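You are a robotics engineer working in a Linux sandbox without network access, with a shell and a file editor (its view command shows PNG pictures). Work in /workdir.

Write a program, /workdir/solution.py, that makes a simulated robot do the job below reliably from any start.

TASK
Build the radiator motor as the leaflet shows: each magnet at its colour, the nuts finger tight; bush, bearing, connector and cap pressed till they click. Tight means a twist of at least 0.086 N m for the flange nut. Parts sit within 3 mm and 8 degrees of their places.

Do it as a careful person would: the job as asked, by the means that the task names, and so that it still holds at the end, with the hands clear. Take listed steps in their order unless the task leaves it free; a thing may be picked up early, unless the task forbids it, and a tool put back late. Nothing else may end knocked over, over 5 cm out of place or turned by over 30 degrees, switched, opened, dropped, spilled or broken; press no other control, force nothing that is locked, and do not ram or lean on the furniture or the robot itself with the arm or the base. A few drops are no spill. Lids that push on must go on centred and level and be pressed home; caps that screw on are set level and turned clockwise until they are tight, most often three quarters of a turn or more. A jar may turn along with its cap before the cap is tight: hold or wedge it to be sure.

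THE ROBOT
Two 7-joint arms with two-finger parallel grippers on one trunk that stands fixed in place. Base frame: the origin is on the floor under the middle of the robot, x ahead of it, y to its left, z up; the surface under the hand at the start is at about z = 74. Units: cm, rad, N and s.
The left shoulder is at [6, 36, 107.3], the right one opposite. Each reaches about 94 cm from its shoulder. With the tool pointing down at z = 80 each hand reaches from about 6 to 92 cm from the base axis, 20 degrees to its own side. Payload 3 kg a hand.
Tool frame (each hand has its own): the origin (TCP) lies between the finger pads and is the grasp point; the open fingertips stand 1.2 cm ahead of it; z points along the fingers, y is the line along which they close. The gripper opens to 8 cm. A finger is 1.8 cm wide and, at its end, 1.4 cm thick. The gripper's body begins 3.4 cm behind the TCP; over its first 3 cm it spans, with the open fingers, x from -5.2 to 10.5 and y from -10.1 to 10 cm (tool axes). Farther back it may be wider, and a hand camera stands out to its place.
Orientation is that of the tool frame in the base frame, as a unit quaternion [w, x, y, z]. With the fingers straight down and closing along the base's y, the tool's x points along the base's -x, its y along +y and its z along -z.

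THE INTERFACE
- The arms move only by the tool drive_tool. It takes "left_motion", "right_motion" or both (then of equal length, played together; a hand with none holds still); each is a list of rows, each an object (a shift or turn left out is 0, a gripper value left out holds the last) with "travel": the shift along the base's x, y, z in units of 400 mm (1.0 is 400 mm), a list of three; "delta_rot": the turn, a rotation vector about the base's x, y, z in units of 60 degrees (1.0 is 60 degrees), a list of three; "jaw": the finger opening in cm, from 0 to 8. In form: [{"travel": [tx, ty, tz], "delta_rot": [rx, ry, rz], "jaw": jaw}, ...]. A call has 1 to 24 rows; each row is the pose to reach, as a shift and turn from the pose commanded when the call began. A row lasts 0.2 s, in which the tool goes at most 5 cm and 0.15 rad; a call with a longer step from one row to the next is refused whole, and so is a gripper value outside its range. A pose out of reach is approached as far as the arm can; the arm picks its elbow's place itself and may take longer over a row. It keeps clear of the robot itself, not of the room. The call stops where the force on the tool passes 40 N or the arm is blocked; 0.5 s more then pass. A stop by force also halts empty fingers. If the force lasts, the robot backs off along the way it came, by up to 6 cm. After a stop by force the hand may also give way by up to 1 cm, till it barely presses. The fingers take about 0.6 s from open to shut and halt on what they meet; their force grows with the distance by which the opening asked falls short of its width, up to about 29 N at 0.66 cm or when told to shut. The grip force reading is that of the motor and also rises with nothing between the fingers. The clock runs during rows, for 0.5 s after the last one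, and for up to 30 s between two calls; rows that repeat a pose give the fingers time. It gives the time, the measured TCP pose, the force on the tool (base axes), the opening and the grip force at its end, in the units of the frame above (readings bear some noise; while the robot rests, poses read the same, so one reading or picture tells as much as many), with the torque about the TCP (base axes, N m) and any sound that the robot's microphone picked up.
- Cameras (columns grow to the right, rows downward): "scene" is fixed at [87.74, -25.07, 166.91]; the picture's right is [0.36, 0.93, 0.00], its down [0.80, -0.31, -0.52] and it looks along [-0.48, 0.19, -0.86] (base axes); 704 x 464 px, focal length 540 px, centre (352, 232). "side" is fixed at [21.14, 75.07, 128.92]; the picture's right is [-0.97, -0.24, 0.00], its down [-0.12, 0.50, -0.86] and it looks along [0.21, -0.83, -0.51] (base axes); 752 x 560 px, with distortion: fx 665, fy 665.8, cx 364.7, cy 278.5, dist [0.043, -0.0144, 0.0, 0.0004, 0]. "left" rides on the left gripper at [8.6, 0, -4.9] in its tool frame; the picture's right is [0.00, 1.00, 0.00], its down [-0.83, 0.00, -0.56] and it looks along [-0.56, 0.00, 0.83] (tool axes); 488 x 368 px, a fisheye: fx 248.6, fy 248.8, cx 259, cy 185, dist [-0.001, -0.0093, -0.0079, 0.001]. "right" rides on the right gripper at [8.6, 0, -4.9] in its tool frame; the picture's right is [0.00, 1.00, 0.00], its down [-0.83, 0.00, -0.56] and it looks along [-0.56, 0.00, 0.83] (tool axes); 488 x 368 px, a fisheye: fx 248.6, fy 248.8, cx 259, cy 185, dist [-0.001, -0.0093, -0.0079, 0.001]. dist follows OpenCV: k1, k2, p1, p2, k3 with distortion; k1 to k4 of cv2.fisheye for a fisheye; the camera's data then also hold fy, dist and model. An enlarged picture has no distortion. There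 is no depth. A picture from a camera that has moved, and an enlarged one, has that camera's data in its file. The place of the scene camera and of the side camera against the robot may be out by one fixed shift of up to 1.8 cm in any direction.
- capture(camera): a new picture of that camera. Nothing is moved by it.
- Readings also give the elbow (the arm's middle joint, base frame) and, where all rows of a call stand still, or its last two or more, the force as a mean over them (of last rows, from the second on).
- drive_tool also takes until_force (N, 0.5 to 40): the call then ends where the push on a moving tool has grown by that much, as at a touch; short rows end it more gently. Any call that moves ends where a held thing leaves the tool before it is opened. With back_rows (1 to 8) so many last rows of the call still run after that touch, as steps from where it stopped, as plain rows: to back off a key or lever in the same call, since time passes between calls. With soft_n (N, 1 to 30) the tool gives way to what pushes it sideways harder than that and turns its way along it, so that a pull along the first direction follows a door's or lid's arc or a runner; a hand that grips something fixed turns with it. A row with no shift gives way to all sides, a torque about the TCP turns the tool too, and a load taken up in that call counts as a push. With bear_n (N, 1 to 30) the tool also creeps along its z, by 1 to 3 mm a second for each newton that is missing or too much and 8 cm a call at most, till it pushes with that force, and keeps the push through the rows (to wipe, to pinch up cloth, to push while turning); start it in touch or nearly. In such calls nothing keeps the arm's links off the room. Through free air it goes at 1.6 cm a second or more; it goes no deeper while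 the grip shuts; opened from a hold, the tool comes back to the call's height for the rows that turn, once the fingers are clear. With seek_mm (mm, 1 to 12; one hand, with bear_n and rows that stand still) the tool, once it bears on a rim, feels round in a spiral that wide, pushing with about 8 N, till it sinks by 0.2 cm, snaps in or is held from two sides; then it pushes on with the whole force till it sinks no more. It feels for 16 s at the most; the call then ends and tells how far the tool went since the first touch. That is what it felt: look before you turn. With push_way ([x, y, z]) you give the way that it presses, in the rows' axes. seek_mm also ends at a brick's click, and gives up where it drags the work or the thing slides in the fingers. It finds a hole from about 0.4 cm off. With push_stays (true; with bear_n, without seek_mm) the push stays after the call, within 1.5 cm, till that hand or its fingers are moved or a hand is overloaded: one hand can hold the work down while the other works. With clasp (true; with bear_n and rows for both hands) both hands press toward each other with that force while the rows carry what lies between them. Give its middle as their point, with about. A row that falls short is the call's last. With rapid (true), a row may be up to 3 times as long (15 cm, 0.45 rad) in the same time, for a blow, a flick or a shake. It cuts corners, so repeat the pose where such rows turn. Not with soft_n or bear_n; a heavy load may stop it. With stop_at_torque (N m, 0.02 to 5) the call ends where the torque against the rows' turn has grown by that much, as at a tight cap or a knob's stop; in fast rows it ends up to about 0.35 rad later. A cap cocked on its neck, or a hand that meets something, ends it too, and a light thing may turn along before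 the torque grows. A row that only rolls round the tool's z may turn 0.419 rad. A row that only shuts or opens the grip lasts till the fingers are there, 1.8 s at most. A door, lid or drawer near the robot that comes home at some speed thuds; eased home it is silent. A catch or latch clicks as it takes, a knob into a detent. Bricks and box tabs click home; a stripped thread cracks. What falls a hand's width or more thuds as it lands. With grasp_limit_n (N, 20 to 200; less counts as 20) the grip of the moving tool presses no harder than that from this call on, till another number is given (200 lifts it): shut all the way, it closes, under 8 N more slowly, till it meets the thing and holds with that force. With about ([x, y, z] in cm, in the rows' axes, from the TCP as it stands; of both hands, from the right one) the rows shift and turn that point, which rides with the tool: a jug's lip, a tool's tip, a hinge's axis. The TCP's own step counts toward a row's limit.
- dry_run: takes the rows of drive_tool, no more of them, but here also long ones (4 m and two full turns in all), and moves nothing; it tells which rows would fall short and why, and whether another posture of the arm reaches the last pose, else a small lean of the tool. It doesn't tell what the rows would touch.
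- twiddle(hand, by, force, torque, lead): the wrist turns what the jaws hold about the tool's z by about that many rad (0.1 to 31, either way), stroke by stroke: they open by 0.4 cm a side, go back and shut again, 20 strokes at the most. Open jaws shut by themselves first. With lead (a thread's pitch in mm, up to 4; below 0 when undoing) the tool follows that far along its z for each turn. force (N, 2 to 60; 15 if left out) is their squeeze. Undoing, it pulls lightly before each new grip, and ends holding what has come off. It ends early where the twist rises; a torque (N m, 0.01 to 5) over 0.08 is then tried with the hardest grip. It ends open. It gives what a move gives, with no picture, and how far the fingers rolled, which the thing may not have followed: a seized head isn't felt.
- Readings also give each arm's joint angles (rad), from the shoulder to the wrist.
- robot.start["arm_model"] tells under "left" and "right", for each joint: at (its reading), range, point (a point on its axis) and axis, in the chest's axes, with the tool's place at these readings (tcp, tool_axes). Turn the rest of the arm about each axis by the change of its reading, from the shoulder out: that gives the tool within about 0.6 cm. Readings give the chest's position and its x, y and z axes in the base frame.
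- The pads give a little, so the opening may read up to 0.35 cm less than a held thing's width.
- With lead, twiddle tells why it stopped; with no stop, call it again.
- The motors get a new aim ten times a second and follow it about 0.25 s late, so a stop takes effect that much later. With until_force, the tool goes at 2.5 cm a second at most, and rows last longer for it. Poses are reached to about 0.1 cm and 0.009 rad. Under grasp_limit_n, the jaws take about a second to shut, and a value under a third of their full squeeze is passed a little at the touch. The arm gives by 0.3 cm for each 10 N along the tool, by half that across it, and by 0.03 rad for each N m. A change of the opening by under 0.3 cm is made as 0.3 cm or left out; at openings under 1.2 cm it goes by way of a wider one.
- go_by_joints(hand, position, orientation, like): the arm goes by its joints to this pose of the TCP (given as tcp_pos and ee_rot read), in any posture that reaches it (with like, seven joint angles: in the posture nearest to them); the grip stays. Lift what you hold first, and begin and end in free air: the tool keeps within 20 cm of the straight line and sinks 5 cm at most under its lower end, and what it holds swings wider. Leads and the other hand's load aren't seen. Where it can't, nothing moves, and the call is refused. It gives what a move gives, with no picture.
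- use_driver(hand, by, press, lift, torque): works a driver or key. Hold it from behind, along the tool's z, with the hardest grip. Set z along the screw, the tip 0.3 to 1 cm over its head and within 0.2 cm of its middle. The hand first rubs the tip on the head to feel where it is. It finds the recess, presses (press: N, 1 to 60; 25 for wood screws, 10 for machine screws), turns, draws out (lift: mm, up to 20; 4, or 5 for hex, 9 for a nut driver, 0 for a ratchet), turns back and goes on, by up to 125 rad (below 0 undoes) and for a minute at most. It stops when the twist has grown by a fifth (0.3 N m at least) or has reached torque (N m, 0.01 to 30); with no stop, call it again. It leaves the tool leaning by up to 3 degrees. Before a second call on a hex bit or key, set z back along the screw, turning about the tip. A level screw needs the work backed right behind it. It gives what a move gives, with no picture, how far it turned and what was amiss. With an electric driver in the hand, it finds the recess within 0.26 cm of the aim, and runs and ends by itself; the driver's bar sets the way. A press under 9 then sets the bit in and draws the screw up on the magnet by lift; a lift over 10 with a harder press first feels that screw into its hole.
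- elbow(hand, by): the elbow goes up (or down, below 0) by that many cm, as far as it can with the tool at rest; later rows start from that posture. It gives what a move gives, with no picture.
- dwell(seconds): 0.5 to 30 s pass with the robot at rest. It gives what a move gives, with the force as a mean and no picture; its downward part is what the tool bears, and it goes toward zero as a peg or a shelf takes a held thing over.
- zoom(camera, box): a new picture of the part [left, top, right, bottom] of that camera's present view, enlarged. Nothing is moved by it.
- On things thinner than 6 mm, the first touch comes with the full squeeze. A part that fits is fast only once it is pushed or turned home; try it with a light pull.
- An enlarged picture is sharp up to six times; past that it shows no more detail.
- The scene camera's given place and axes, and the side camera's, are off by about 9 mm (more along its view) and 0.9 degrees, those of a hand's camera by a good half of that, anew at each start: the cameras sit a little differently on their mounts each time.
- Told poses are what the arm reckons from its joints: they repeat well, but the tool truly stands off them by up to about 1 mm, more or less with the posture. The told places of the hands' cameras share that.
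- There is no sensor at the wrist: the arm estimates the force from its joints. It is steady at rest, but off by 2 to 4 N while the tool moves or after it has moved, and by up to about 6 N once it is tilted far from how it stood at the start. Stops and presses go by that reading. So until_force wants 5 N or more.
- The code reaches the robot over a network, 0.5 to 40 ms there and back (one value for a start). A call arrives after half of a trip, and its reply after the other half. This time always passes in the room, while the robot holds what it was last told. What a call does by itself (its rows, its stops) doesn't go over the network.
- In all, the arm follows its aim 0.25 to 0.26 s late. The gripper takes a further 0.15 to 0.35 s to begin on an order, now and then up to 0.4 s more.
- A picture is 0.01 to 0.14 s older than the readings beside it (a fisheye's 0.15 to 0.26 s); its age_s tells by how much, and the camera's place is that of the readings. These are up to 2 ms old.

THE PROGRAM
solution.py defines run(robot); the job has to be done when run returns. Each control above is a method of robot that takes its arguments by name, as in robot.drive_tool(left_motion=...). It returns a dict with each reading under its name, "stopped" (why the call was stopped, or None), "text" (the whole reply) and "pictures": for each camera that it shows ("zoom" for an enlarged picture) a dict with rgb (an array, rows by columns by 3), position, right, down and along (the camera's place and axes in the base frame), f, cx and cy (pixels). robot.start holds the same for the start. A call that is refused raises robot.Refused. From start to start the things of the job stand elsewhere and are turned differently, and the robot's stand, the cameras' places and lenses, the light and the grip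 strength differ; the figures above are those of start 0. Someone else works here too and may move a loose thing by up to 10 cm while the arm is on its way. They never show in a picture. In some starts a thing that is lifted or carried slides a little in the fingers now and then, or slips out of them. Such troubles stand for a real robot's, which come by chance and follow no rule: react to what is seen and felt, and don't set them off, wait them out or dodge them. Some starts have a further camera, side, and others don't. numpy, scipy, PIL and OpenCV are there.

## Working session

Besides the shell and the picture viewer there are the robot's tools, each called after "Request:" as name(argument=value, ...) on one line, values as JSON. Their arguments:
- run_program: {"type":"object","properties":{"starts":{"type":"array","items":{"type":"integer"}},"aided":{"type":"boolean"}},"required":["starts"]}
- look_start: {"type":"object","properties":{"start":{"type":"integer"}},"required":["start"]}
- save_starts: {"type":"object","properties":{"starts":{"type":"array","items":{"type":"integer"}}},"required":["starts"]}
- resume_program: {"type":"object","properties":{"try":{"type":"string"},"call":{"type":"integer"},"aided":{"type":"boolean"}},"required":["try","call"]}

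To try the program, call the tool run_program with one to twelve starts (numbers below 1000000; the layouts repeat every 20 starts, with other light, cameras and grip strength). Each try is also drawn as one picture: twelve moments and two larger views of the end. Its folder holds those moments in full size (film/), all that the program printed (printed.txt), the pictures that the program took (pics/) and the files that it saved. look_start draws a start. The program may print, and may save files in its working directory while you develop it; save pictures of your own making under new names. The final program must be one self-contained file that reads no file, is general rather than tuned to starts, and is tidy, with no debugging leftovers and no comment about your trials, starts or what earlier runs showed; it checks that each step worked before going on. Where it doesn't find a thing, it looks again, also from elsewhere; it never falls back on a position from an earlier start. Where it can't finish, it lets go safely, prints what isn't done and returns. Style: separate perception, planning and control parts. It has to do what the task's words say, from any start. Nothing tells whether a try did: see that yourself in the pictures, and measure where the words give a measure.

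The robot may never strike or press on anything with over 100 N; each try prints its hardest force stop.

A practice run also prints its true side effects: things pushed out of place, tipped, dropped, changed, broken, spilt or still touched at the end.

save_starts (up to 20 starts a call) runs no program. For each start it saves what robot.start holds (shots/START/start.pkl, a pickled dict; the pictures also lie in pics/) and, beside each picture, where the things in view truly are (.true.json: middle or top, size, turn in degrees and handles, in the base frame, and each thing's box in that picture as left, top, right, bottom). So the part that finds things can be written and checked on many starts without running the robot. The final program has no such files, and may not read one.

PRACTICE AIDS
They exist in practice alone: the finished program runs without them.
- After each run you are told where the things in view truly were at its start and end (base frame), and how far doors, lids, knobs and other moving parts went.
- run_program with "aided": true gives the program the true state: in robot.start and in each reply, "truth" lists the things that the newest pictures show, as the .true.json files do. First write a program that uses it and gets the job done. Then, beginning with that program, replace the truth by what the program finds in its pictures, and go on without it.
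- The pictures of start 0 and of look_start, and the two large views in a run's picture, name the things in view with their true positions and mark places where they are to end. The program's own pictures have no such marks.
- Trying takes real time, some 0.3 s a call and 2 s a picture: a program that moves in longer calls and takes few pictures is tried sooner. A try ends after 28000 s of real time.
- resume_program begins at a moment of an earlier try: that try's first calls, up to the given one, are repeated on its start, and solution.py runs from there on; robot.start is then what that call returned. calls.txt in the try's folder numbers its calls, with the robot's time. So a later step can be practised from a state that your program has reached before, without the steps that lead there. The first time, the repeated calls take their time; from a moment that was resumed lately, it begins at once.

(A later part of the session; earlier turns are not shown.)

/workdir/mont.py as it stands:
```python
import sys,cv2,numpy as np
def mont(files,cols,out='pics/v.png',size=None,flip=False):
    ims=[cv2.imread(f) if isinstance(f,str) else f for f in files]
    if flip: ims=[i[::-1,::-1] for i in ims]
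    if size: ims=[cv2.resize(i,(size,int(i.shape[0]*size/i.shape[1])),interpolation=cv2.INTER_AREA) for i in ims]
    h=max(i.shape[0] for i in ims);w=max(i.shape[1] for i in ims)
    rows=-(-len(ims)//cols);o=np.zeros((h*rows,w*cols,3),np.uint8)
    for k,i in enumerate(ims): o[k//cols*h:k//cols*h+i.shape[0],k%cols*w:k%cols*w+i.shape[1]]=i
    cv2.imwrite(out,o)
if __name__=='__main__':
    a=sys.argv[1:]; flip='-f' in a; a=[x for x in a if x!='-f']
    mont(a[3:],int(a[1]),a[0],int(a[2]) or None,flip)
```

```bash
cd /workdir && cat src/f_plan.py
```

```text
# =============================================================================
# Planning: tool attitudes, reach, clearance and paths
# =============================================================================

DOWN = np.diag([-1.0, 1.0, -1.0])
SHOULDERS = {sign: vec(6, 36 * sign, 107.3) for sign in (1, -1)}
NEAREST, ROOMY, FARTHEST = 22.5, 27.0, 70.5  # the wrist's least, easy and greatest distance from the shoulder
CRUISE = 12  # the TCP's least height over the mat while it crosses the bench
WIDE_OPEN = 8.0


def attitude(yaw, lean=0.0, roll=0.0):
    """The tool pointing down, turned by yaw; a positive lean lifts the camera's side."""
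    return turn(yaw * Z) @ turn(lean * Y) @ turn(roll * X) @ DOWN


def easy_yaw(position, sign):
    """The yaw at which the last joint of the left (sign 1) or right (-1) arm is at mid range."""
    return heading(position - SHOULDERS[sign]) - sign * 45 * DEG


def wrist_angles(T, sign):
    """Yaw, lean and roll of a tool pose, with the yaw unwound as the last joint has it."""
    R, middle = T[:3, :3] @ DOWN, easy_yaw(T[:3, 3], sign)
    return vec(middle + wrap(heading(R[:, 0]) - middle), np.arctan2(-R[2, 0], np.hypot(*R[:2, 0])),
               np.arctan2(R[2, 1], R[2, 2]))


def strain(tool, sign):
    """How far towards its end stop the last joint is turned, from 0 to about 1."""
    return abs(wrist_angles(tool, sign)[0] - easy_yaw(tool[:3, 3], sign)) / (160 * DEG)


def wrist(tool, sign):
    """The wrist's pose when the elbow is up."""
    up, behind = -tool[:3, 2], apply(tool, -20.7 * Z)
    left = unit(np.cross(up, behind - SHOULDERS[sign]))
    ahead = np.cross(left, up)
    return pose(behind - 8.8 * ahead, np.stack([ahead, left, up], 1))


def stretch(tool, sign):
    """The wrist's distance from the shoulder."""
    return np.linalg.norm(wrist(tool, sign)[:3, 3] - SHOULDERS[sign])


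def in_reach(tool, sign, least=NEAREST):
    return least <= stretch(tool, sign) <= FARTHEST and strain(tool, sign) < 0.93 and tool[2, 2] < -0.3


def unfolded(tool, sign, least=NEAREST - 0.5):
    """The tool pose, pushed out level as far as the wrist is too near the shoulder."""
    span = wrist(tool, sign)[:3, 3] - SHOULDERS[sign]
    missing = np.sqrt(max(least ** 2 - span[2] ** 2, 0)) - np.hypot(*span[:2])
    return shifted(tool, max(missing, 0) * bearing(heading(span)))


def swung(model, angles, shift):
    """Joint angles that leave the tool as it is and move the elbow by about shift."""
    def places(q):
        links = [np.eye(4)]
        for point, axis, change in zip(model["point"], model["axis"], q - np.array(model["at"])):
            links.append(links[-1] @ pose(point) @ spin(change, unit(axis)) @ pose(-np.array(point)))
        return apply(links[3], model["point"][3]), apply(links[-1], model["tcp"] + 10 * np.eye(3))

    def misfit(q):
        new_elbow, new_tool = places(q)
        dip = min((places((q + angles) / 2)[1] - tool)[:, 2].mean(), 0)
        return np.r_[10 * np.ravel(new_tool - tool), new_elbow - elbow - shift, 0.5 * (q - angles), 2 * q[2], dip]

    low, high = np.transpose(model["range"])
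    elbow, tool = places(np.array(angles))
    untwisted = np.r_[wrap(angles[0] + angles[2]), angles[1] * np.cos(angles[2]), 0, angles[3:]]
    return min((least_squares(misfit, np.clip(seed, low + 0.01, high - 0.01), bounds=(low, high))
                for seed in (angles, untwisted)), key=lambda result: result.cost).x


def straight_line(start, target, sign, step, turn_step=0.13, ease=False):
    a, b = wrist_angles(start, sign), wrist_angles(target, sign)
    shift = (target - start)[:3, 3]
    count = int(np.ceil(max(np.linalg.norm(shift) / step, np.linalg.norm(b - a) / turn_step, 1)))
    shares = list(np.arange(1, count + 1) / count)
    if ease and np.linalg.norm(shift) / count > 1:
        shares = [0.4 / count] + shares[:-1] + [1 - 0.35 / count, 1]
    return [pose(start[:3, 3] + s * shift, attitude(*(a + s * (b - a)))) for s in shares]


def path(waypoints, sign, step=4.3):
    """The poses, one to a row, that lead through the waypoints in straight legs bent round the shoulder."""
    poses = [waypoints[0]]
    for start, target in zip(waypoints, waypoints[1:]):
        if not np.allclose(start, target, atol=1e-3):
            least = np.clip(min(stretch(start, sign), stretch(target, sign)) - 0.2, NEAREST - 0.5, ROOMY)
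            for T in straight_line(start, target, sign, step, ease=True):
                poses += straight_line(poses[-1], unfolded(T, sign, least), sign, 4.8, 0.14)
    return poses[1:]


class Space:
    """Obstacles, and the room that they leave to one arm's hand."""

    def __init__(self, bodies, sign):
        self.bodies = [(shape, inverse(T), apply(T, shape.points), apply(T, shape.middle)) for shape, T in bodies]
        self.sign = sign

    def gap(self, shape, T, limit):
        """The distance between the obstacles and a shape at T, if less than limit."""
        points, centre = apply(T, shape.points), apply(T, shape.middle)
        for other, back, corners, middle in self.bodies:
            if np.linalg.norm(middle - centre) > other.radius + shape.radius + limit:
                continue
            near = points[np.linalg.norm(points - middle, axis=1) < other.radius + limit]
            if len(near):
                limit = min(limit, other.distance(apply(back, near)).min())
            near = corners[np.linalg.norm(corners - centre, axis=1) < shape.radius + limit]
            if len(near):
                limit = min(limit, shape.distance(apply(inverse(T), near)).min())
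        return limit

    def room(self, tool, opening, limit=0.6):
        """The least of the gaps at the fingers and, less a margin, at the hand's body and the wrist."""
        limit = self.gap(WRIST[self.sign], wrist(tool, self.sign), limit + 1) - 1
        limit = self.gap(HAND, tool, limit + 0.4) - 0.4
        return self.gap(fingers(opening), tool, limit)

    def hides(self, points, eye):
        return np.any([shape.hides(apply(back, points), apply(back, eye)) for shape, back, _, _ in self.bodies], axis=0)


def route(start, target, opening, space, floor):
    """Three lists of waypoints clear of the obstacles: up, across at height floor or more, and down to the target."""
    def clear(waypoints, *ends):
        least = max(min(0.5, *(space.room(T, opening) for T in ends)) - 0.05, 0.02)
        return all(space.room(T, opening) >= least for T in path(waypoints, space.sign, 3))

    def ramp(T, z):
        """From T straight up to height z, on the way slanting outwards if there is room to unfold the arm."""
        top = shifted(T, max(z - T[2, 3], 0) * Z)
        slant = [shifted(T, min((top - T)[2, 3], 3) * Z), unfolded(top, space.sign, ROOMY)]
        if stretch(top, space.sign) < ROOMY - 0.5 and clear(slant, slant[0]):
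            return [unfolded(slant[0], space.sign), slant[1]]
        return [unfolded(top, space.sign)]

    for height, pull in ((0, 0), (0, 8), (6, 8), (12, 12), (20, 14)):
        z = max(floor + height, min(start[2, 3], target[2, 3]))
        up, down = ramp(start, z), ramp(target, z)[::-1]
        across = [up.pop(), down.pop(0)]
        if pull:
            across[1:1] = [shifted(T, -pull * X * (T[0, 3] > 45)) for T in across]
        if clear(across, across[0], across[-1]):
            return up + across[:1], across, down + [target]
    return None


def viewpoint(point, distance, yaw, lean, dip=0.0):
    """The tool pose whose camera sees the point from that distance, dip above the picture's middle."""
    R = attitude(yaw, lean)
    sight = R @ turn(-(CAMERA_LEAN - dip) * Y) @ Z
    return pose(point - distance * sight - R @ MOUNT[:3, 3], R)


def lookouts(point, distance, yaw, space, floor):
    """Tool poses from which the camera looks down on a point; those nearest to the wish, with a free view, first."""
    options = [(-abs(turned) / 60 - abs(lean - 28) / 20 - extra / 5, viewpoint(point, distance + extra, yaw + turned * DEG, lean * DEG, 3 * DEG))
               for turned in range(-150, 181, 30) for lean in (28, 16, 4, -8, 42) for extra in (0, 4, 10)]
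    marks, hidden = point + vec((0, 0, 1), (1.5, 0, 1), (-1.5, 0, 1), (0, 1.5, 1), (0, -1.5, 1)), []
    for _, tool in ranked(options):
        if tool[2, 3] >= floor and in_reach(tool, space.sign, ROOMY) and space.room(tool, WIDE_OPEN) >= 0.6:
            if not space.hides(marks, apply(tool, MOUNT[:3, 3])).any():
                yield tool
            elif len(hidden) < 25:
                hidden.append(tool)
            else:
                break
    yield from hidden


# =============================================================================
# Planning: seats and grips
# =============================================================================

class Grip:
    """A way to hold a part: the tool's pose in the part's frame and the width between the pads."""

    def __init__(self, tool, width):
        self.tool, self.width = tool, width
        self.opened, self.shut = max(width + 0.8, 1.4), max(width - 1.2, 0)


def grips_from_above(height, width, angles, centre=(0, 0)):
    """Grips along the part's axis with the fingertips at that height above its base."""
    return [Grip(pose((*centre, height + TIP), attitude(a)), width) for a in angles]


ROUND = np.arange(24) * 15 * DEG
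HALVES = vec(0, np.pi)
GRIPS = {
    "bush": grips_from_above(0.57, 2.0, ROUND),
    "magnet": grips_from_above(2.25, 0.6, HALVES + np.pi / 2, (-0.04, 0)),
    "armature": grips_from_above(4.25, 2.8, ROUND),
    "plate": [grip for a in (0, np.pi / 2, -np.pi / 2)
              for grip in grips_from_above(0.95, 0.43, HALVES + a + np.pi / 2, 4.83 * bearing(a)[:2])],
    "brush": grips_from_above(0.6, 0.88, HALVES),
    "spacer": grips_from_above(0.17, 1.7, ROUND),
    "bearing": grips_from_above(0.2, 2.6, ROUND),
    "shield": grips_from_above(0.5, 3.22, ROUND),
    "nut": grips_from_above(0.27, 1.21, np.arange(6) * 60 * DEG),
    "cap": grips_from_above(0.2, 4.0, ROUND),
    "connector": grips_from_above(1.5, 1.97, HALVES),
}
SYMMETRY = {"plate": [0], "shield": [0], "magnet": [0], "brush": HALVES, "connector": HALVES}

# Heights over its seat at which a part first meets the motor, from which it is safely in, and at which it is let go.
Way = collections.namedtuple("Way", "entry engaged release", defaults=[0.0])
WAYS = {
    "bush": Way(0.5, 0.36), "magnet": Way(3.25, 1.6, 1.15), "armature": Way(2.7, 1.1), "plate": Way(2.75, 0.4),
    "brush": Way(1.05, 0.25), "spacer": Way(1.57, 0.5), "bearing": Way(0.97, 0.6), "shield": Way(1.3, 0.3),
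    "nut": Way(0.91, 0.74), "cap": Way(0.8, 0.66), "connector": Way(0.9, 0.68),
}
SNAP_FITS = ("bush", "bearing", "cap", "connector")
SOFT = ("cap",)


def leaflet_steps(red_marks):
    """The leaflet's steps in their order: a part's name and the seats, in the housing's frame, that it fills."""
    pockets = {a: spin(a) @ pose((MAGNET_CENTRE, 0, LEDGE)) for a in QUARTERS}
    return [("bush", [pose(FLOOR * Z)]),
            ("red magnet", [seat for a, seat in pockets.items() if a in red_marks]),
            ("blue magnet", [seat for a, seat in pockets.items() if a not in red_marks]),
            ("armature", [pose(FLOOR * Z)]),
            ("plate", [pose(RIM * Z)]),
            ("brush", [spin(a) @ pose((BRUSH_CENTRE, 0, 4.68)) for a in QUARTERS]),
            ("spacer", [pose(5.8 * Z)]),
            ("bearing", [pose(6.42 * Z)]),
            ("shield", [pose(5.98 * Z)]),
            ("nut", [pose(stud + 6.25 * Z) for stud in STUDS]),
            ("cap", [pose(6.8 * Z)]),
            ("connector", [pose((SOCKET, 0, 4.7))])]


def pinches(thing):
    """Other ways to hold a part, in its frame: the closing axis, the width and the points that the pads may touch."""
    low, high = thing.shape.points.min(0), thing.shape.points.max(0)
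    steps = np.linspace(0.1, 0.9, 7)
    if thing.kind in ("brush", "connector"):
        for k, axis in enumerate((X, Y, Z)):
            shares = np.array([np.insert(pair, k, 0.5) for pair in itertools.product(steps, steps)])
            yield axis, (high - low)[k], low + shares * (high - low)
    elif thing.kind in ("bush", "spacer", "bearing", "nut", "cap"):
        across, grips = np.cross(Z, thing.pose[2, :3]), GRIPS[thing.kind]
        line = np.linspace(0.05, 0.95, 9)[:, None] * high[2] * Z
        if thing.tilt > 60 * DEG and np.linalg.norm(across) > 0.5:
            yield unit(across), 2 * high[0], line
        else:
            yield from ((grip.tool[:3, 1], grip.width, line) for grip in grips[:len(grips) // 2])
    else:
        for grip in GRIPS[thing.kind][::2]:
            tips = apply(grip.tool, TIP * Z)
            yield grip.tool[:3, 1], grip.width, tips + np.linspace(-0.1, min(high[2] - tips[2], 1.1), 9)[:, None] * Z
    if thing.kind == "magnet" and thing.tilt > 45 * DEG:
        # From end to end with the fingers level, though it may lie rocked; the lower end is the harder to reach.
        up = unit(thing.pose[2, :3] * (1, 1, 0))
        line = -0.62 * X - abs(high[1] * up[1]) * up + np.linspace(0.3, 2.58, 17)[:, None] * Z
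        yield np.cross(Z, up), 2 * high[1] * abs(up[0]), line
        yield Z, 2.88, np.array([(x, y, 1.44) for x in (-0.2, 0, 0.2) for y in steps - 0.5])


class Planner:
    """Chooses grips and places for one arm, with the bench as it stands but for one thing."""

    def __init__(self, bench, thing, sign):
        self.bench, self.thing, self.sign = bench, thing, sign
        self.space, self.ground = Space(bench.bodies(thing), sign), Space(bench.ground(), sign)

    def merit(self, tool, opening):
        """How good a pose is for the hand to come down to and work at; None if it cannot."""
        approach = [tool @ pose(-back * Z) for back in (0, 1.2, 3.5)]
        if not all(in_reach(T, self.sign) for T in approach[::2]) or self.ground.room(tool, opening, 0.1) < 0.07:
            return None
        room = 0.6
        for T in approach:
            room = self.space.room(T, opening, room)
            if room < 0.03:
                return None
        folded = max(ROOMY - stretch(approach[-1], self.sign), 0) / (ROOMY - NEAREST)
        return room - 0.3 * strain(tool, self.sign) ** 2 - 0.4 * folded ** 2

    def seatings(self, seats, grip):
        """(merit, pose in the housing's frame, seat's index) for the ways in which the part may take a seat."""
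        kind = self.thing.kind
        lift = pose(WAYS[kind].release * Z)
        poses = [(seat @ spin(a), k) for k, seat in enumerate(seats) for a in SYMMETRY.get(kind, ROUND)]
        return ranked((self.merit(self.bench.housing @ T @ lift @ grip.tool, grip.width + 0.5), T, k) for T, k in poses)

    def direct_grips(self, seats):
        """(merit, grip) for the grips that both take the part as it lies and bring it to a seat."""
        options, seatings = [], None
        for grip in GRIPS[self.thing.kind]:
            tool = self.thing.pose @ grip.tool
            merit = self.merit(tool, grip.opened)
            if merit is not None:
                if seatings is None or self.thing.kind in ("plate", "shield", "magnet"):
                    seatings = self.seatings(seats, grip)
                if seatings:
                    options.append((merit + 0.5 * seatings[0][0] - abs(tool[2, 1]), grip))
        return ranked(options)

    def tipping_grips(self):
        """(merit, grip, lean and TCP height at letting go) for standing the part up, or at least moving it."""
        thing = self.thing
        floor = apply(thing.pose, thing.shape.points)[:, 2].min()
        floor = min(self.bench.level(thing.middle), floor + 0.1)
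        options = [(2.0, grip, 0.0, grip.tool[2, 3] + 0.05) for grip in GRIPS[thing.kind]]
        for (axis, width, touch), side in itertools.product(pinches(thing), (1, -1)):
            closing, touch = side * thing.pose[:3, :3] @ axis, apply(thing.pose, touch)
            if abs(closing[2]) > 0.37:
                continue
            level = attitude(heading(closing) - np.pi / 2)
            leans = release_leans(width)
            for lean in vec(-32, -28, -24, -16, -8, 0, 8, 16, 24, 32, 40, 48) * DEG:
                R = turn(lean * closing) @ turn_between(level[:, 1], closing) @ level
                for tool, cover in pad_places(R, touch, floor + least_height(R, width)):
                    merit, *release = self.release(inverse(tool) @ thing.pose, leans)
                    if merit is not None and in_reach(tool, self.sign):
                        options.append((merit + 3 * min(cover, 0.6) - 0.3 * lean ** 2,
                                        Grip(inverse(thing.pose) @ tool, width), *release))
        itself, checked = Space([(thing.shape, pose())], self.sign), []
        for merit, grip, *release in ranked(options):
            room = self.merit(thing.pose @ grip.tool, grip.opened)
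            if room is not None and itself.gap(fingers(grip.opened), grip.tool, 0.1) > 0.03:
                checked.append((merit + room, grip, *release))
                if len(checked) == 40:
                    break
        return ranked(checked)

    def release(self, inside, leans):
        """(merit, lean, TCP height) for letting go of the part so that it comes to rest as upright as can be."""
        options = []
        for lean, R, lowest in leans:
            tilt = np.arccos(np.clip(R[2] @ inside[:3, 2], -1, 1))
            if self.thing.kind in REVERSIBLE:
                tilt = min(tilt, np.pi - tilt)
            quarters = round(tilt / (np.pi / 2))
            left = abs(tilt - quarters * np.pi / 2) / (13 * DEG if self.thing.kind == "magnet" else 24 * DEG)
            if left < 1:
                resting = depth_below(R @ inside[:3, :3], self.thing.shape.points) - R[2] @ inside[:3, 3] + 0.05
                drop = max(lowest - resting, 0)
                options.append((-10 * quarters - left ** 2 - (drop / 0.5) ** 2 - 0.3 * lean ** 2, lean, resting + drop))
        return (ranked(options) or [(None,)])[0]

    def free_spots(self):
        """Places on the mat on this arm's side, roomiest first."""
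        housing = self.bench.housing
        post = Shape([ring(0, 0.3, 0.1, 4)], spacing=0.5)
        spots = [apply(housing, (x, self.sign * y, 0)) for x in np.arange(-12, 5, 2.0) for y in np.arange(4, 32, 2.0)]
        wanted = max(6.5, self.thing.shape.radius + 2)
        return ranked((self.space.gap(post, pose(spot), wanted) - 0.03 * flat_distance(spot, self.thing.middle), spot)
                      for spot in spots if flat_distance(spot, SHOULDERS[self.sign]) > 33)

    def prospect(self, T, seats):
        """Whether the part, once let go at pose T, can be brought to a seat or stood up from there."""
        axis = np.abs(T[2, :3]).argmax()
        R = turn_between(T[:3, axis] * np.sign(T[2, axis]), Z) @ T[:3, :3]
        place = vec(*T[:2, 3], self.bench.housing[2, 3] + depth_below(R, self.thing.shape.points))
        then = copy.copy(self)
        then.thing = Thing(self.thing.name, pose(place, R)).righted()
        return bool(then.direct_grips(seats)) if axis == 2 else any(option[0] > -5 for option in then.tipping_grips())

    def set_downs(self, grip, lean, height):
        """Tool poses at which to let go of the part on the mat, good ones first."""
        middle = apply(inverse(grip.tool), self.thing.shape.middle)
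        for _, spot in self.free_spots()[:40:3]:
            options = []
            for yaw in ROUND[::2]:
                R = attitude(yaw, lean)
                tool = pose(spot - (R @ middle) * (1, 1, 0) + height * Z, R)
                merit = self.merit(tool, grip.opened + 0.6)
                if merit is not None and self.space.gap(self.thing.shape, tool @ inverse(grip.tool), 1) >= 1:
                    options.append((merit, tool))
            yield from (tool for _, tool in ranked(options)[:4])


def least_height(R, width):
    """How high over the ground the TCP has to stay, in attitude R with the fingers open round that width."""
    return max(depth_below(R, fingers(width + 0.8).points) + 0.13, depth_below(R, HAND.points) + 0.55)


def release_leans(width):
    return [(lean, attitude(0, lean), least_height(attitude(0, lean), width)) for lean in np.arange(-40, 61, 4) * DEG]


def pad_places(R, touch, lowest):
    """Tool poses of attitude R, not under height lowest, with the share of the touch points that the pads cover."""
    for offset, rise in itertools.product((-0.6, -0.3, 0, 0.3, 0.6), (0, 0.3)):
        tcp = touch.mean(0) + offset * R[:, 0] - 0.3 * R[:, 2]
        tool = pose(tcp + R[:, 2] * (max(lowest - tcp[2], 0) + rise) / R[2, 2], R)
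        on_pad = apply(inverse(tool), touch)
        inset = np.min([0.9 - np.abs(on_pad[:, 0]), TIP - on_pad[:, 2], on_pad[:, 2] + 0.55], axis=0)
        cover = np.clip(inset / 0.3, 0, 1).mean()
        if cover > 0.06 and inset.max() > 0.16:
            yield tool, cover
```

```bash
cd /workdir && cat src/g_arm.py src/d_know.py && cat dbg.py && cat t7.py
```

```text
# =============================================================================
# Control: one arm
# =============================================================================

STIFFNESS = 32  # N per cm, along the tool


class Trouble(Exception):
    """A step did not work out."""


class Link:
    """The robot's controls, keeping the newest readings."""

    def __init__(self, robot):
        self.robot, self.readings = robot, robot.start
        self.snaps = 0

    def call(self, control, **arguments):
        try:
            reply = getattr(self.robot, control)(**arguments)
        except self.robot.Refused as refusal:
            raise Trouble(f"{control} was refused: {refusal}") from refusal
        if "left_tcp_pos" in reply:
            self.readings = reply
        self.snaps += bool(re.search("heard:.*(snap|click)", reply["text"]))
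        return reply


class Arm:
    """Moves one hand and takes pictures with its camera."""

    def __init__(self, link, side):
        self.link, self.side = link, side
        self.sign = 1 if side == "left" else -1
        self.lens = link.readings["pictures"].get(side) or link.call("capture", camera=side)["pictures"][side]
        self.mount = MOUNT
        self.offset = np.zeros(3)  # from the told TCP to the one that the camera's told place implies
        self.bias = np.zeros(3)  # from this arm's reckoning to the frame shared by both arms

    def read(self, name):
        return self.link.readings[f"{self.side}_{name}"]

    @property
    def tool(self):
        w, x, y, z = self.read("ee_rot")
        return pose(self.read("tcp_pos") + self.offset + self.bias, Rotation.from_quat([x, y, z, w]).as_matrix())

    @property
    def opening(self):
        return self.read("opening")

    @property
    def force(self):
        return np.array(self.read("force"))

    def rows(self, poses, start, jaw=None):
        rows, before = [], np.zeros(3)
        for T in poses:
            twist = turn_of(T[:3, :3] @ start[:3, :3].T)
            before = min((twist, twist - 2 * np.pi * unit(twist)), key=lambda t: np.linalg.norm(t - before))
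            rows.append({"travel": ((T - start)[:3, 3] / 40).tolist(), "delta_rot": (before / (60 * DEG)).tolist()})
        return {f"{self.side}_motion": rows if jaw is None else [dict(row, jaw=float(jaw)) for row in rows]}

    def follow(self, poses, jaw=None, **options):
        """Drives through the poses, one to a row; returns why it was stopped, if it was."""
        start = self.tool
        for first in range(0, len(poses), 24):
            chunk = poses[first:first + 24]
            stopped = self.link.call("drive_tool", **self.rows(chunk, start, jaw), **options)["stopped"]
            if stopped:
                return stopped
            start = chunk[-1]
        return None

    def move(self, *targets, jaw=None):
        """Goes through free air along straight legs and comes to rest at the last target."""
        target = unfolded(targets[-1], self.sign)
        stopped = self.follow(path((self.tool,) + targets, self.sign) + [target], jaw)
        if stopped:
            raise Trouble(f"the {self.side} arm was stopped: {stopped}")
        if self.error(target)[0] > 0.25:
            self.follow(straight_line(self.tool, target, self.sign, 1.0), until_force=10)
        distance, angle = self.error(target)
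        if distance > 1.0 or angle > 0.1:
            raise Trouble(f"the {self.side} arm fell short by {distance:.1f} cm and {angle:.2f} rad")

    def mind_elbow(self, least_y):
        """Swings the elbow back if it has drifted far aside, or to the right of least_y."""
        elbow, shoulder = np.array(self.read("elbow")), SHOULDERS[self.sign]
        left = unit(np.cross(Z, wrist(self.tool, self.sign)[:3, 3] - shoulder))
        aside = (elbow - shoulder) @ left
        wanted = np.clip(aside + least_y + 4 - elbow[1], 0, 9)
        if abs(aside - wanted) > (3 if elbow[1] < least_y else 8):
            model = self.link.robot.start["arm_model"][self.side]
            like = swung(model, self.read("joint angles"), np.clip(wanted - aside, -10, 10) * left)
            before = self.tool
            try:
                self.link.call("go_by_joints", hand=self.side, position=list(self.read("tcp_pos")),
                               orientation=list(self.read("ee_rot")), like=like.tolist())
            except Trouble:
                note("swing refused")
                self.link.call("elbow", hand=self.side, by=20)
            note("elbow", self.side, round(aside, 1), round(wanted, 1), elbow, self.read("elbow"), like, self.read("joint angles"), np.round(self.error(before), 2))

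    def error(self, target):
        return (np.linalg.norm((target - self.tool)[:3, 3]),
                np.linalg.norm(turn_of(target[:3, :3] @ self.tool[:3, :3].T)))

    def settle(self, target, tolerance=0.035, tries=4):
        """Works off what is left between the tool and a target close by."""
        for k in range(tries):
            shift = (target - self.tool)[:3, 3]
            twist = turn_of(target[:3, :3] @ self.tool[:3, :3].T)
            if np.hypot(*shift[:2]) < tolerance and abs(shift[2]) < 2 * tolerance and np.linalg.norm(twist) < 0.007:
                break
            self.follow([nudged(self.tool, np.r_[shift, twist] * (0.8 if k else 1.0))])

    def creep(self, shift, speed=1.5, force=8):
        """Moves slowly by shift until something resists; returns whether the whole way was made."""
        start, length = self.tool, np.linalg.norm(shift)
        count = int(np.ceil(length / (0.2 * speed))) or 1
        stopped = self.follow([shifted(start, shift * (k + 1) / count) for k in range(count)], until_force=force)
        return not stopped and (self.tool - start)[:3, 3] @ unit(shift) > length - 0.2

    def press(self, force, **options):
        """Pushes along the fingers with that force for a moment."""
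        self.follow([self.tool] * 8, bear_n=force, **options)

    def relieve(self):
        """Takes back the push that is still stored in the arm's give."""
        if self.force[2] > 5:
            self.follow([shifted(self.tool, (self.force[2] - 3) / STIFFNESS * Z)])

    def grip(self, opening):
        self.follow([self.tool] * 2, jaw=opening)

    def reaches(self, *targets):
        """Whether the arm could go through these poses from where it stands."""
        poses = []
        for start, target in zip((self.tool,) + targets, targets):
            poses += straight_line(start, target, self.sign, 60, 1.5)
        return "fall short" not in self.link.call("dry_run", **self.rows(poses[:24], self.tool))["text"]

    def look(self, point, half):
        """An enlarged picture that reaches half (cm) to all sides of a point."""
        local = apply(inverse(self.tool @ self.mount), point)
        angle = angle_between(local, Z)
        middle = vec(self.lens["cx"], self.lens["cy"]) + self.lens["f"] * angle * unit(local[:2])
        height, width = self.lens["rgb"].shape[:2]
        reach = np.clip(self.lens["f"] * np.arctan(half / np.linalg.norm(local)), 30, height / 2)
        middle = np.clip(middle, 12, (width - 12, height - 12))
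        box = np.clip(np.r_[middle - reach, middle + reach], 0, (width, height, width, height))
        picture = self.link.call("zoom", camera=self.side, box=box.tolist())["pictures"]["zoom"]
        view = View(picture, self.mount, self.opening, self.bias)
        self.offset += 0.6 * (view.tool - self.tool)[:3, 3]
        return view


# =============================================================================
# Perception: what is known about the bench
# =============================================================================

class Thing:
    """A part as it was last seen, with the pictures that showed it."""

    def __init__(self, name, T, score=0.0, views=()):
        self.name, self.pose, self.score, self.views = name, T, score, list(views)
        self.kind = name.split()[-1]
        self.shape = SHAPES[self.kind]

    @property
    def middle(self):
        return apply(self.pose, self.shape.middle)

    @property
    def tilt(self):
        return angle_between(self.pose[:3, 2], Z)

    def righted(self):
        """The thing with its own z upward, if it is the same either way up."""
        if self.kind in REVERSIBLE and self.tilt > np.pi / 2:
            self.pose = self.pose @ pose(2 * self.shape.middle[2] * Z) @ spin(np.pi, X)
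        return self


class Bench:
    """The housing, the parts built into it (in its frame), the leaflet and the things that lie about."""

    def __init__(self, housing, leaflet):
        self.housing, self.leaflet = housing, leaflet
        self.built = [Thing("housing", pose())]
        self.loose = []

    def motor(self):
        return Group((thing.shape, thing.pose) for thing in self.built)

    def local(self, points):
        return apply(inverse(self.housing), points)

    def mat_depth(self, points):
        """How far points lie inside the mat's outline; negative outside."""
        x, y, _ = np.moveaxis(self.local(points), -1, 0)
        return np.min([x - MAT_X[0], MAT_X[1] - x, y - MAT_Y[0], MAT_Y[1] - y], axis=0)

    def level(self, points):
        """The height of the mat or the table under points."""
        return self.housing[2, 3] - MAT_HEIGHT * (self.mat_depth(points) < 0)

    def on_motor(self, thing):
        points = self.local(apply(thing.pose, thing.shape.points))
        return flat_distance(thing.middle, self.housing[:3, 3]) < 7.5 and points[:, 2].min() > 0.2

    def ground(self):
        return [(TABLE, self.housing), (MAT, self.housing)]

    def fixtures(self):
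        """What stays where it is, as (shape, pose) pairs."""
        return ([(thing.shape, self.housing @ thing.pose) for thing in self.built]
                + [(LEAFLET, self.leaflet), (CLOTH, self.housing), (WALL, self.housing)])

    def bodies(self, without=None):
        """Everything that stands on the table or beside it, as (shape, pose) pairs."""
        return self.fixtures() + [(thing.shape, thing.pose) for thing in self.loose if thing is not without]

    def near(self, point, reach, without=None):
        """The bodies that may come within reach of a point."""
        return [(shape, T) for shape, T in self.bodies(without)
                if flat_distance(apply(T, shape.middle), point) < reach + min(shape.radius, 9)]


# ---- development hooks ----
import pickle as _pk, time as _tm
np.set_printoptions(suppress=True, linewidth=220, precision=2)
_VIEWS = []
_look, _call = Arm.look, Link.call
def _look2(self, point, half):
    v = _look(self, point, half)
    import sys
    v.number = len(_VIEWS)
    _VIEWS.append(dict(v._picture, rgb=cv2.imencode('.png',v._picture['rgb'])[1], truth=Link.last.get('truth'), hand=self.side, tag=sys._getframe(1).f_code.co_name, opening=self.opening, mount=self.mount, bias=self.bias.copy(), point=np.array(point), call=Link.count))
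    with open('views.pks', 'ab') as f: _pk.dump(_VIEWS[-1], f)
    return v
Link.count = 0
def _call2(self, control, **a):
    r = _call(self, control, **a); Link.count += 1; Link.last = r
    with open('replies.txt', 'a') as f:
        f.write(f"#{Link.count} {control} { {k: (v if 'motion' not in k else (len(v), np.round(np.array(v[-1]['travel'])*40,2).tolist(), v[-1].get('jaw'))) for k, v in a.items()} }\n{r['text']}\n")
    return r
_vinit = View.__init__
def _vinit2(self, picture, *a, **k): _vinit(self, picture, *a, **k); self._picture = picture
View.__init__ = _vinit2
Arm.look, Link.call = _look2, _call2
def show(T): return np.r_[T[:3,3],turn_of(T[:3,:3])/DEG].round(2)
import builtins as _b
def note(*a):
    with open('notes.txt', 'a') as f: _b.print(f'[{Link.count} v{len(_VIEWS)-1}]', *a, file=f)
def print(*a):
    note('>>', *a)
    if not str(a[0]).startswith('Fitted'): _b.print(*a)
def extra(r): return [l for l in r['text'].split('\n') if not l.startswith(('left_','right_','chest','t:')) and 'joints allow' not in l]
def note_rivals(r): pass
_run = run
def run(robot):
    t0 = _tm.process_time()
    try: _run(robot)
    finally: note('cpu', round(_tm.process_time() - t0), 't', Link.last.get('t'))
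from dev import *
for s in map(int,sys.argv[1:]):
    V,H=loadc(s); b=Bench(H,find_leaflet([V[0],V[5]],H).pose); f=f'cache/loose{s}.pkl'
    print('==',s,show(H)[:2],np.round(np.array(red_marks(V[1:5]+V[6:10],H))/DEG), show(find_housing(V[0],74.9))[:2])
    t0=time.time(); out=[]
    for v in V:
        if v.tag=='tile':
            sc=Scan(v,b); g=sc.missing(b.loose); th=sc.recognise(sc.zone(v.point,22),LOOKS[:2]); b.loose+=th
            out.append(f"{[t.name for t in g] or ''} {[(t.name,round(float(t.score),2)) for t in th]} blobs {len(sc.blobs())}")
    print(' | '.join(out),round(time.time()-t0))
    if not os.path.exists(f):
        for v in V:
            if v.tag=='run' and v.tool[2,3]>86.2:
                sc=Scan(v,b); sc.missing(b.loose); b.loose+=sc.recognise(sc.zone(v.point,9))
        pickle.dump([(t.name,t.pose) for t in b.loose],open(f,'wb'))
    b.loose=[Thing(*a) for a in pickle.load(open(f,'rb'))]
    print(collections.Counter(t.name for t in b.loose))
    for name,seats in leaflet_steps(QUARTERS[1::2]):
        for t in [t for t in b.loose if t.name==name]:
            if not seats: break
            sign=1 if t.middle[1]>0 else -1; t0=time.time()
            P=Planner(b,t,sign); d=P.direct_grips(seats); msg=''
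            lo=next(lookouts(t.middle,20,heading(t.middle-SHOULDERS[sign]),P.space,H[2,3]+10.5),None)
            if lo is None: msg+=' NO LOOK'
            if not d:
                tg=P.tipping_grips()
                if tg:
                    sd=next(P.set_downs(*tg[0][1:]),None)
                    msg+=f' tip {tg[0][0]:.1f} w{tg[0][1].width:.2f} {np.round(wrist_angles(t.pose@tg[0][1].tool,sign)/DEG)} rel {tg[0][2]/DEG:.0f} {None if sd is None else sd[:2,3].round()}'; d=tg
                else: msg+=' NO GRIP'
            elif d[0][0]<0.3: msg+=f' low {d[0][0]:.2f}'
            if d and lo is not None:
                pre=t.pose@d[0][1].tool@pose(-3.5*Z); sp=Space(b.bodies(),sign)
                for a,c in ((pose((40,38*sign,104),attitude(0)),lo),(lo,pre),(pre,pose(apply(H,10*Z),attitude(0)))):
                    r=route(a,c,4,sp,H[2,3]+12)
                    if r is None or len(r)>3: msg+=f' route {r and len(r)}'
            if msg: print('  ',name,t.middle.round(1),round(t.tilt/DEG),msg,round(time.time()-t0,1))
            b.loose.remove(t); b.built.append(Thing(name,seats.pop(0)))
```

```bash
cd /workdir && cat src/b_shapes.py && cat dev.py
```

```text
# =============================================================================
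# Shapes: the parts, with z up and the origin under their middle as they are built in
# =============================================================================

STUD_ANGLES = [a * DEG for a in (140, -50, -140, 50)]
STUD_RADIUS = 5.97
STUDS = [STUD_RADIUS * bearing(a) for a in STUD_ANGLES]
QUARTERS = [k * np.pi / 2 for k in range(4)]
FLOOR, LEDGE, RIM, STUD_TOP = 0.36, 1.13, 4.39, 7.14
MAGNET_CENTRE, BRUSH_CENTRE, SOCKET = 4.45, 2.55, -6.255
TIP = 1.23


def bevelled(inner, outer, height, inner_bevel, outer_bevel):
    bevel = max(inner_bevel, outer_bevel)
    return [ring(inner, outer, 0, height - bevel),
            ring(inner and inner + inner_bevel, outer - outer_bevel, height - bevel, height)]


def outline(half_x, half_y, z, centre=0.0):
    corners = [(centre + i * half_x, j * half_y, z) for i, j in ((-1, -1), (1, -1), (1, 1), (-1, 1))]
    return [segment(corners[k - 1], corners[k]) for k in range(4)]


def housing_shape():
    solids = [ring(4.83, 5.09, 0.28, RIM), ring(1.11, 1.375, FLOOR, 0.8), ring(4.17, 4.84, FLOOR, LEDGE),
              plain(ring(0, 4.85, 0, FLOOR))]
    for a, stud in zip(STUD_ANGLES, STUDS):
        solids += [ring(0, 0.294, RIM, STUD_TOP - 0.04, stud[:2]),
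                   ring(0, 0.79, RIM - 0.33, RIM - 0.01, stud[:2], (a - np.pi / 2, a + np.pi / 2)),
                   plain(block((5, STUD_RADIUS + 0.01), (-0.79, 0.79), (RIM - 0.33, RIM - 0.01), a))]
    for a in QUARTERS:
        solids.append(plain(block((4.2, 4.8), (-0.45, 0.45), (LEDGE, 3.9), a + np.pi / 4)))
    for side in (1, -1):
        solids += [ring(0, 0.88, 0.2, 0.27, (0, side * 6.2)), ring(0, 0.27, 0.27, 0.85, (0, side * 6.2)),
                   plain(block((5, 6.2), (-0.88, 0.88), (0, 0.27), side * np.pi / 2))]
    marks = [segment(4.83 * bearing(a + d) + (RIM + 0.01) * Z, 5.09 * bearing(a + d) + (RIM + 0.01) * Z)
             for a in QUARTERS for d in (-0.246, 0.246)]
    return Shape(solids, marks, 0.14)


def plate_shape():
    solids = [ring(4.7, 5.04, 0, 1.59), ring(1.78, 4.71, 0, 0.29), block((-7.24, -5.27), (-1.29, 1.29), (0, 1.19))]
    for a, stud in zip(STUD_ANGLES, STUDS):
        solids += [ring(0.335, 0.735, 0, 1.59, stud[:2]), plain(block((4.9, 5.4), (-0.35, 0.35), (0, 1.59), a))]
    for a in QUARTERS:
        solids += [block((1.84, 3.82), (0.59, 0.72), (0.29, 0.8), a),
                   block((1.84, 3.82), (-0.72, -0.59), (0.29, 0.8), a),
                   block((3.7, 3.82), (-0.59, 0.59), (0.29, 0.8), a)]
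    return Shape(solids, outline(0.835, 1.14, 1.19, SOCKET), 0.14)


def shield_shape():
    solids = [ring(0.875, 5.05, 0.17, 0.25), ring(0.875, 1.61, 0.25, 1.57), plain(ring(0.9, 5.0, 0, 0.2))]
    for a, stud in zip(STUD_ANGLES, STUDS):
        solids += [ring(0.335, 0.82, 0.17, 0.25, stud[:2]), plain(block((4.9, 5.5), (-0.55, 0.55), (0, 0.25), a))]
    return Shape(solids, spacing=0.14)


def armature_shape():
    return Shape([ring(0, 3.97, 1.45, 3.43), plain(ring(0, 2.0, 3.43, 3.95)), plain(ring(0, 0.5, 0, 1.45)),
                  ring(0, 1.365, 4.0, 5.38), ring(0, 1.3, 5.38, 5.43),
                  ring(0, 0.497, 5.43, 6.91), ring(0, 0.42, 6.91, 7.0)], spacing=0.1)


def connector_shape():
    return Shape([block((-0.69, 0.69), (-0.985, 0.985), (0, 2.6))],
                 outline(0.69, 0.985, 2.0) + outline(0.495, 0.75, 2.6), 0.07)


def nut_shape():
    corners = [(0.7 * bearing(k * np.pi / 3))[:2] for k in range(6)]
    return Shape([prism(corners, 0.11, 0.89), ring(0, 0.78, 0, 0.11)], [arc(0.33, 0.89), arc(0.33, 0)], 0.05)


SHAPES = {
    "housing": housing_shape(),
    "plate": plate_shape(),
    "shield": shield_shape(),
    "armature": armature_shape(),
    "nut": nut_shape(),
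    "magnet": Shape([ring(4.2, 4.71, 0, 2.88, (-MAGNET_CENTRE, 0), (-0.62, 0.62))]),
    "brush": Shape([block((-1.01, 1.01), (-0.44, 0.44), (0, 1.04)), ring(0, 0.195, 1.04, 1.1)], spacing=0.05),
    "connector": connector_shape(),
    "bush": Shape(bevelled(0.51, 0.995, 1.0, 0.13, 0.07), spacing=0.06),
    "spacer": Shape(bevelled(0.52, 0.85, 0.6, 0.06, 0.04), spacing=0.05),
    "bearing": Shape(bevelled(0.51, 1.295, 0.8, 0.05, 0.06), [arc(0.72, 0.8), arc(1.06, 0.8)], 0.08),
    "cap": Shape(bevelled(0, 2.0, 1.0, 0, 0.11), [arc(1.62, 0)], 0.08),
    "stand": Shape([ring(0.65, 2.4, 0, 1.1)]),
}
REVERSIBLE = ("bush", "spacer", "bearing", "magnet")


def fingers(opening):
    """The two fingers in the tool frame."""
    return finger_shape(round(opening, 1))


@functools.lru_cache(None)
def finger_shape(opening):
    steps = (((0, 1.4), (-0.55, TIP)), ((0.3, 2.0), (-1.3, -0.55)), ((0.7, 2.65), (-3.4, -1.3)))
    return Shape([block((-0.9, 0.9), sorted(side * (opening / 2 + y) for y in ys), zs)
                  for side in (1, -1) for ys, zs in steps], spacing=0.3)


HAND = Shape([block((-1.95, 1.95), (-10.3, 10.3), (-6, -3.4)), block((-2.6, 2.6), (-10.5, 10.5), (-13, -6.01)),
              block((-5.4, -2.61), (-1.9, 1.9), (-8.1, -4.3)), block((2.61, 7.5), (-0.7, 0.7), (-10, -6.6)),
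              block((7.7, 10.6), (-1.5, 1.5), (-8, -5.6)), block((9.2, 10.0), (-1.5, 1.5), (-5.59, -4.8)),
              ring(0, 5, -24, -13.01)], spacing=0.8)
PALM = Shape(HAND.solids[:1], spacing=0.8)
# The left (1) and right (-1) wrist, from their centres: x towards the tool's axis, z against the tool's z.
WRIST = {sign: Shape([block((-6, 13.5), (-6, 6), (-5.5, 8.5)),
                      block((-6, 5.5), sorted((sign * -6.01, sign * -13)), (-5.5, 8.5))], spacing=1.2)
         for sign in (1, -1)}

# The work place, in the housing's frame; the leaflet and its stand, from the middle of its foot.
MAT_X, MAT_Y, MAT_HEIGHT = (-17.0, 12.0), (-35.5, 35.5), 0.9
LABEL_X, LABEL_HALF = (-16.1, -14.55), 6.5
TABLE_HEIGHT, TABLE_FRONT, TABLE_RIGHT = 74.0, -23.5, -60.0
MAT = Shape([block(MAT_X, MAT_Y, (-MAT_HEIGHT - 1, 0))], spacing=0.4)
TABLE = Shape([block((TABLE_FRONT, 50), (TABLE_RIGHT, 80), (-9, -MAT_HEIGHT))], spacing=3)
CLOTH = Shape([block((1, 34), (46, 76), (-1, 9))], spacing=1.5)
WALL_Y = -62.0
WALL = Shape([block((-60, 50), (-75, WALL_Y), (-1, 60))], spacing=10)
LEAFLET_WIDTH, LEAFLET_LENGTH, LEAFLET_SLOPE = 42.0, 29.7, 60 * DEG


def leaflet_shape():
    top = LEAFLET_LENGTH * bearing(LEAFLET_SLOPE)[[0, 2, 1]]
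    solid = Solid([turn(-LEAFLET_SLOPE * Y) @ Z, X, Y, -Y, Z, -Z],
                  [0, 18, LEAFLET_WIDTH / 2, LEAFLET_WIDTH / 2, top[2], 0.5])
    side = LEAFLET_WIDTH / 2 * Y
    solid.curves = [segment(-side, side), segment(side, side + top), segment(-side, top - side),
                    segment(top - side, top + side)]
    return Shape([solid], spacing=0.5)


LEAFLET = leaflet_shape()
import glob,pickle,time,sys,os
_src=''.join(open(f).read() for f in sorted(glob.glob('/workdir/src/*.py')))
exec(compile(_src,'ALL','exec'))
from mont import mont
np.set_printoptions(suppress=True,linewidth=200,precision=3)
def load(run,tag=None,hand=None,mount=None):
    out=[]
    for p in pickle.load(open(glob.glob(f'/workdir/runs/{run}*/views.pkl')[0],'rb')):
        if (tag is None or p['tag']==tag) and (hand is None or p['hand']==hand):
            m=MOUNT if mount is None else mount[p['hand']]
            v=View(p,m,p['opening']); v.hand=p['hand']; v.tag=p['tag']; out.append(v)
    return out
def draw(view,items,others=(),k=1,gain=None,flip=True):
    g=gain or min(2.5,230/np.percentile(view.rgb,97))
    im=np.clip(view.rgb[...,::-1]*g,0,255).astype(np.uint8)
    im=cv2.resize(im,None,fx=k,fy=k,interpolation=cv2.INTER_CUBIC)
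    for (shape,T),c in zip(items,[(0,255,0),(255,0,255),(255,255,0),(0,0,255)]*9):
        _,px,_=visible_edges(shape,T,view,others)
        for p in px: cv2.circle(im,tuple(np.round(((p+.5)*k-.5)*16).astype(int)),14,c,-1,cv2.LINE_AA,4)
    return np.ascontiguousarray(im[::-1,::-1]) if flip else im
def profile_map(views,T,rs,zs,angles=None):
    a=np.arange(90)*4*DEG if angles is None else angles
    M=np.zeros((len(zs),len(rs)))
    for v in views:
        for i,z in enumerate(zs):
            P=np.stack([rs[:,None]*np.cos(a),rs[:,None]*np.sin(a),z+0*rs[:,None]*a],-1)
            Q=P+0.01*np.stack([-np.sin(a),np.cos(a),0*a],-1)
            p=v.project(apply(T,P)); n=unit((v.project(apply(T,Q))-p)[...,::-1]*(1,-1))
            gx,gy=(sample(g,p) for g in v.slopes)
            e=edge_strength(gx,gy,n[...,:1],n[...,1:])[1]
            M[i]+=(e/(e+.06)).mean(1)
    return M/len(views)
def profile_peaks(M,rs,zs,n=12):
    pk=np.argwhere((M==ndimage.maximum_filter(M,(9,3))))
    pk=sorted(pk,key=lambda p:-M[p[0],p[1]])[:n]
    return [(round(float(rs[j]),2),round(float(zs[i]),2),round(float(M[i,j]),2)) for i,j in pk]
def topview(v,T,z,half,res):
    g=np.arange(half,-half,-res)-res/2
    Xg,Yg=np.meshgrid(g,g,indexing='ij')
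    im=sample(v.rgb,v.project(apply(T,np.stack([Xg,Yg,0*Xg+z],-1))))
    return np.clip(im[...,::-1]*min(2.5,230/np.percentile(v.rgb,97)),0,255).astype(np.uint8)
def tune(views,build,params,Ts,free=None,mounts=None,slack=0.1,iters=4,pose_spread=(1,1,1,.02,.02,.3),others=()):
    """Fit shape params (dict), poses Ts (dict keyed by view.key) and optionally mounts (dict by hand)."""
    names=list(free if free is not None else params); params=dict(params); keys=list(Ts); hs=list(mounts or [])
    n=len(names)+6*len(keys)+6*len(hs)
    for it in range(iters):
        stage=max(0.02,slack/2**it)
        S=build(**params); D=[build(**{**params,k:params[k]+1e-4}) for k in names]
        R,O,W,SC=[],[],[],[]
        for v in views:
            if mounts: v.set_mount(mounts[v.hand])
            T=Ts[v.key]; eye=apply(inverse(T),v.eye)
            pts,px,nr=visible_edges(S,T,v,others)
            if not len(pts): continue
            allp,_=S.edges(eye); idx=[int(np.argmin(((allp-p)**2).sum(1))) for p in pts]
            J=np.zeros((len(pts),n))
            for j,d in enumerate(D):
                q=d.edges(eye)[0]
                if len(q)!=len(allp):
                    from scipy.spatial import cKDTree
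                    dd,ii=cKDTree(q).query(pts); q=np.where(dd[:,None]<1e-3,q[ii],pts)
                else: q=q[idx]
                J[:,j]=((v.project(apply(T,q))-px)*nr).sum(1)/1e-4
            for j in range(6):
                e=np.eye(6)[j]*1e-4
                J[:,len(names)+6*keys.index(v.key)+j]=((v.project(apply(nudged(T,e),pts))-px)*nr).sum(1)/1e-4
                if mounts: J[:,len(names)+6*len(keys)+6*hs.index(v.hand)+j]=((v.pixels(apply(inverse(v.tool@nudged(mounts[v.hand],e))@T,pts))-px)*nr).sum(1)/1e-4
            sc=v.scale(T[:3,3]); o,s=edge_candidates(v,px,nr,int(max(4,2*stage*sc)))
            R.append(J);O.append(o);W.append(s);SC.append(np.full(len(pts),sc))
        R,O,W,SC=map(np.concatenate,(R,O,W,SC))
        prior=np.diag(1/np.square(np.r_[[0.1]*len(names),list(pose_spread)*len(keys),[.5,.5,.5,.01,.01,.01]*len(hs)]))
        step=np.zeros(n)
        for width in np.geomspace(stage,stage/3,10):
            sg=np.maximum(width*SC,.9); gap=O-(R@step)[:,None]; w=W*np.exp(-.5*(gap/sg[:,None])**2); t=w.sum(1)
            aim=(w*O).sum(1)/(t+1e-9); A=R*(t/(t+.2)/(2*sg)**2)[:,None]
            step=np.linalg.solve(A.T@R+prior,A.T@aim)
        for j,k in enumerate(names): params[k]+=step[j]
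        for j,k in enumerate(keys): Ts[k]=nudged(Ts[k],step[len(names)+6*j:][:6])
        for j,h in enumerate(hs): mounts[h]=nudged(mounts[h],step[len(names)+6*len(keys)+6*j:][:6])
    for v in views:
        if mounts: v.set_mount(mounts[v.hand])
    return {k:round(float(x),3) for k,x in params.items()}
def show(T): return np.r_[T[:3,3],turn_of(T[:3,:3])/DEG].round(2)
def loadv(run):
    out=[]
    with open(glob.glob(f'/workdir/runs/{run}*/views.pks')[0],'rb') as f:
        while True:
            try: p=pickle.load(f)
            except EOFError: break
            if p['rgb'].ndim<3: p['rgb']=cv2.imdecode(p['rgb'],1)
            v=View(p,p['mount'],p['opening'],p['bias']); v.bias=p["bias"]; v.hand=p["hand"]; v.tag=p["tag"]; v.point=p['point']; v.call=p['call']; v.truth=p.get('truth'); out.append(v)
    return out
def loadc(s,run='016'):
    """views with the calibrated mounts, and the bench"""
    V=loadv(f'{run}_start{s}'); f=f'/workdir/cache/cal{run}_{s}.pkl'
    if not os.path.exists(f):
        H=pickle.load(open(glob.glob(f'/workdir/runs/{run}_start{s}/cal.pkl')[0],'rb'))[3]
        for v in V[:10]: v.set_mount(MOUNT)
        ml,TL,_=calibrate(V[1:5],H); mr,TR,_=calibrate(V[6:10],H)
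        pickle.dump((ml,mr,(TR-TL)[:3,3],pose(TR[:3,3],turn(heading(TL[:3,0]+TR[:3,0])*Z))),open(f,'wb'))
    ml,mr,bias,H=pickle.load(open(f,'rb'))
    for v in V:
        if v.hand=='left': v.tool=shifted(v.tool,bias-v.bias)
        v.set_mount(ml if v.hand=='left' else mr)
    return V,H
RIV=[]
def note_rivals(r): RIV.append(r)
def note(*a): print(*a)
```

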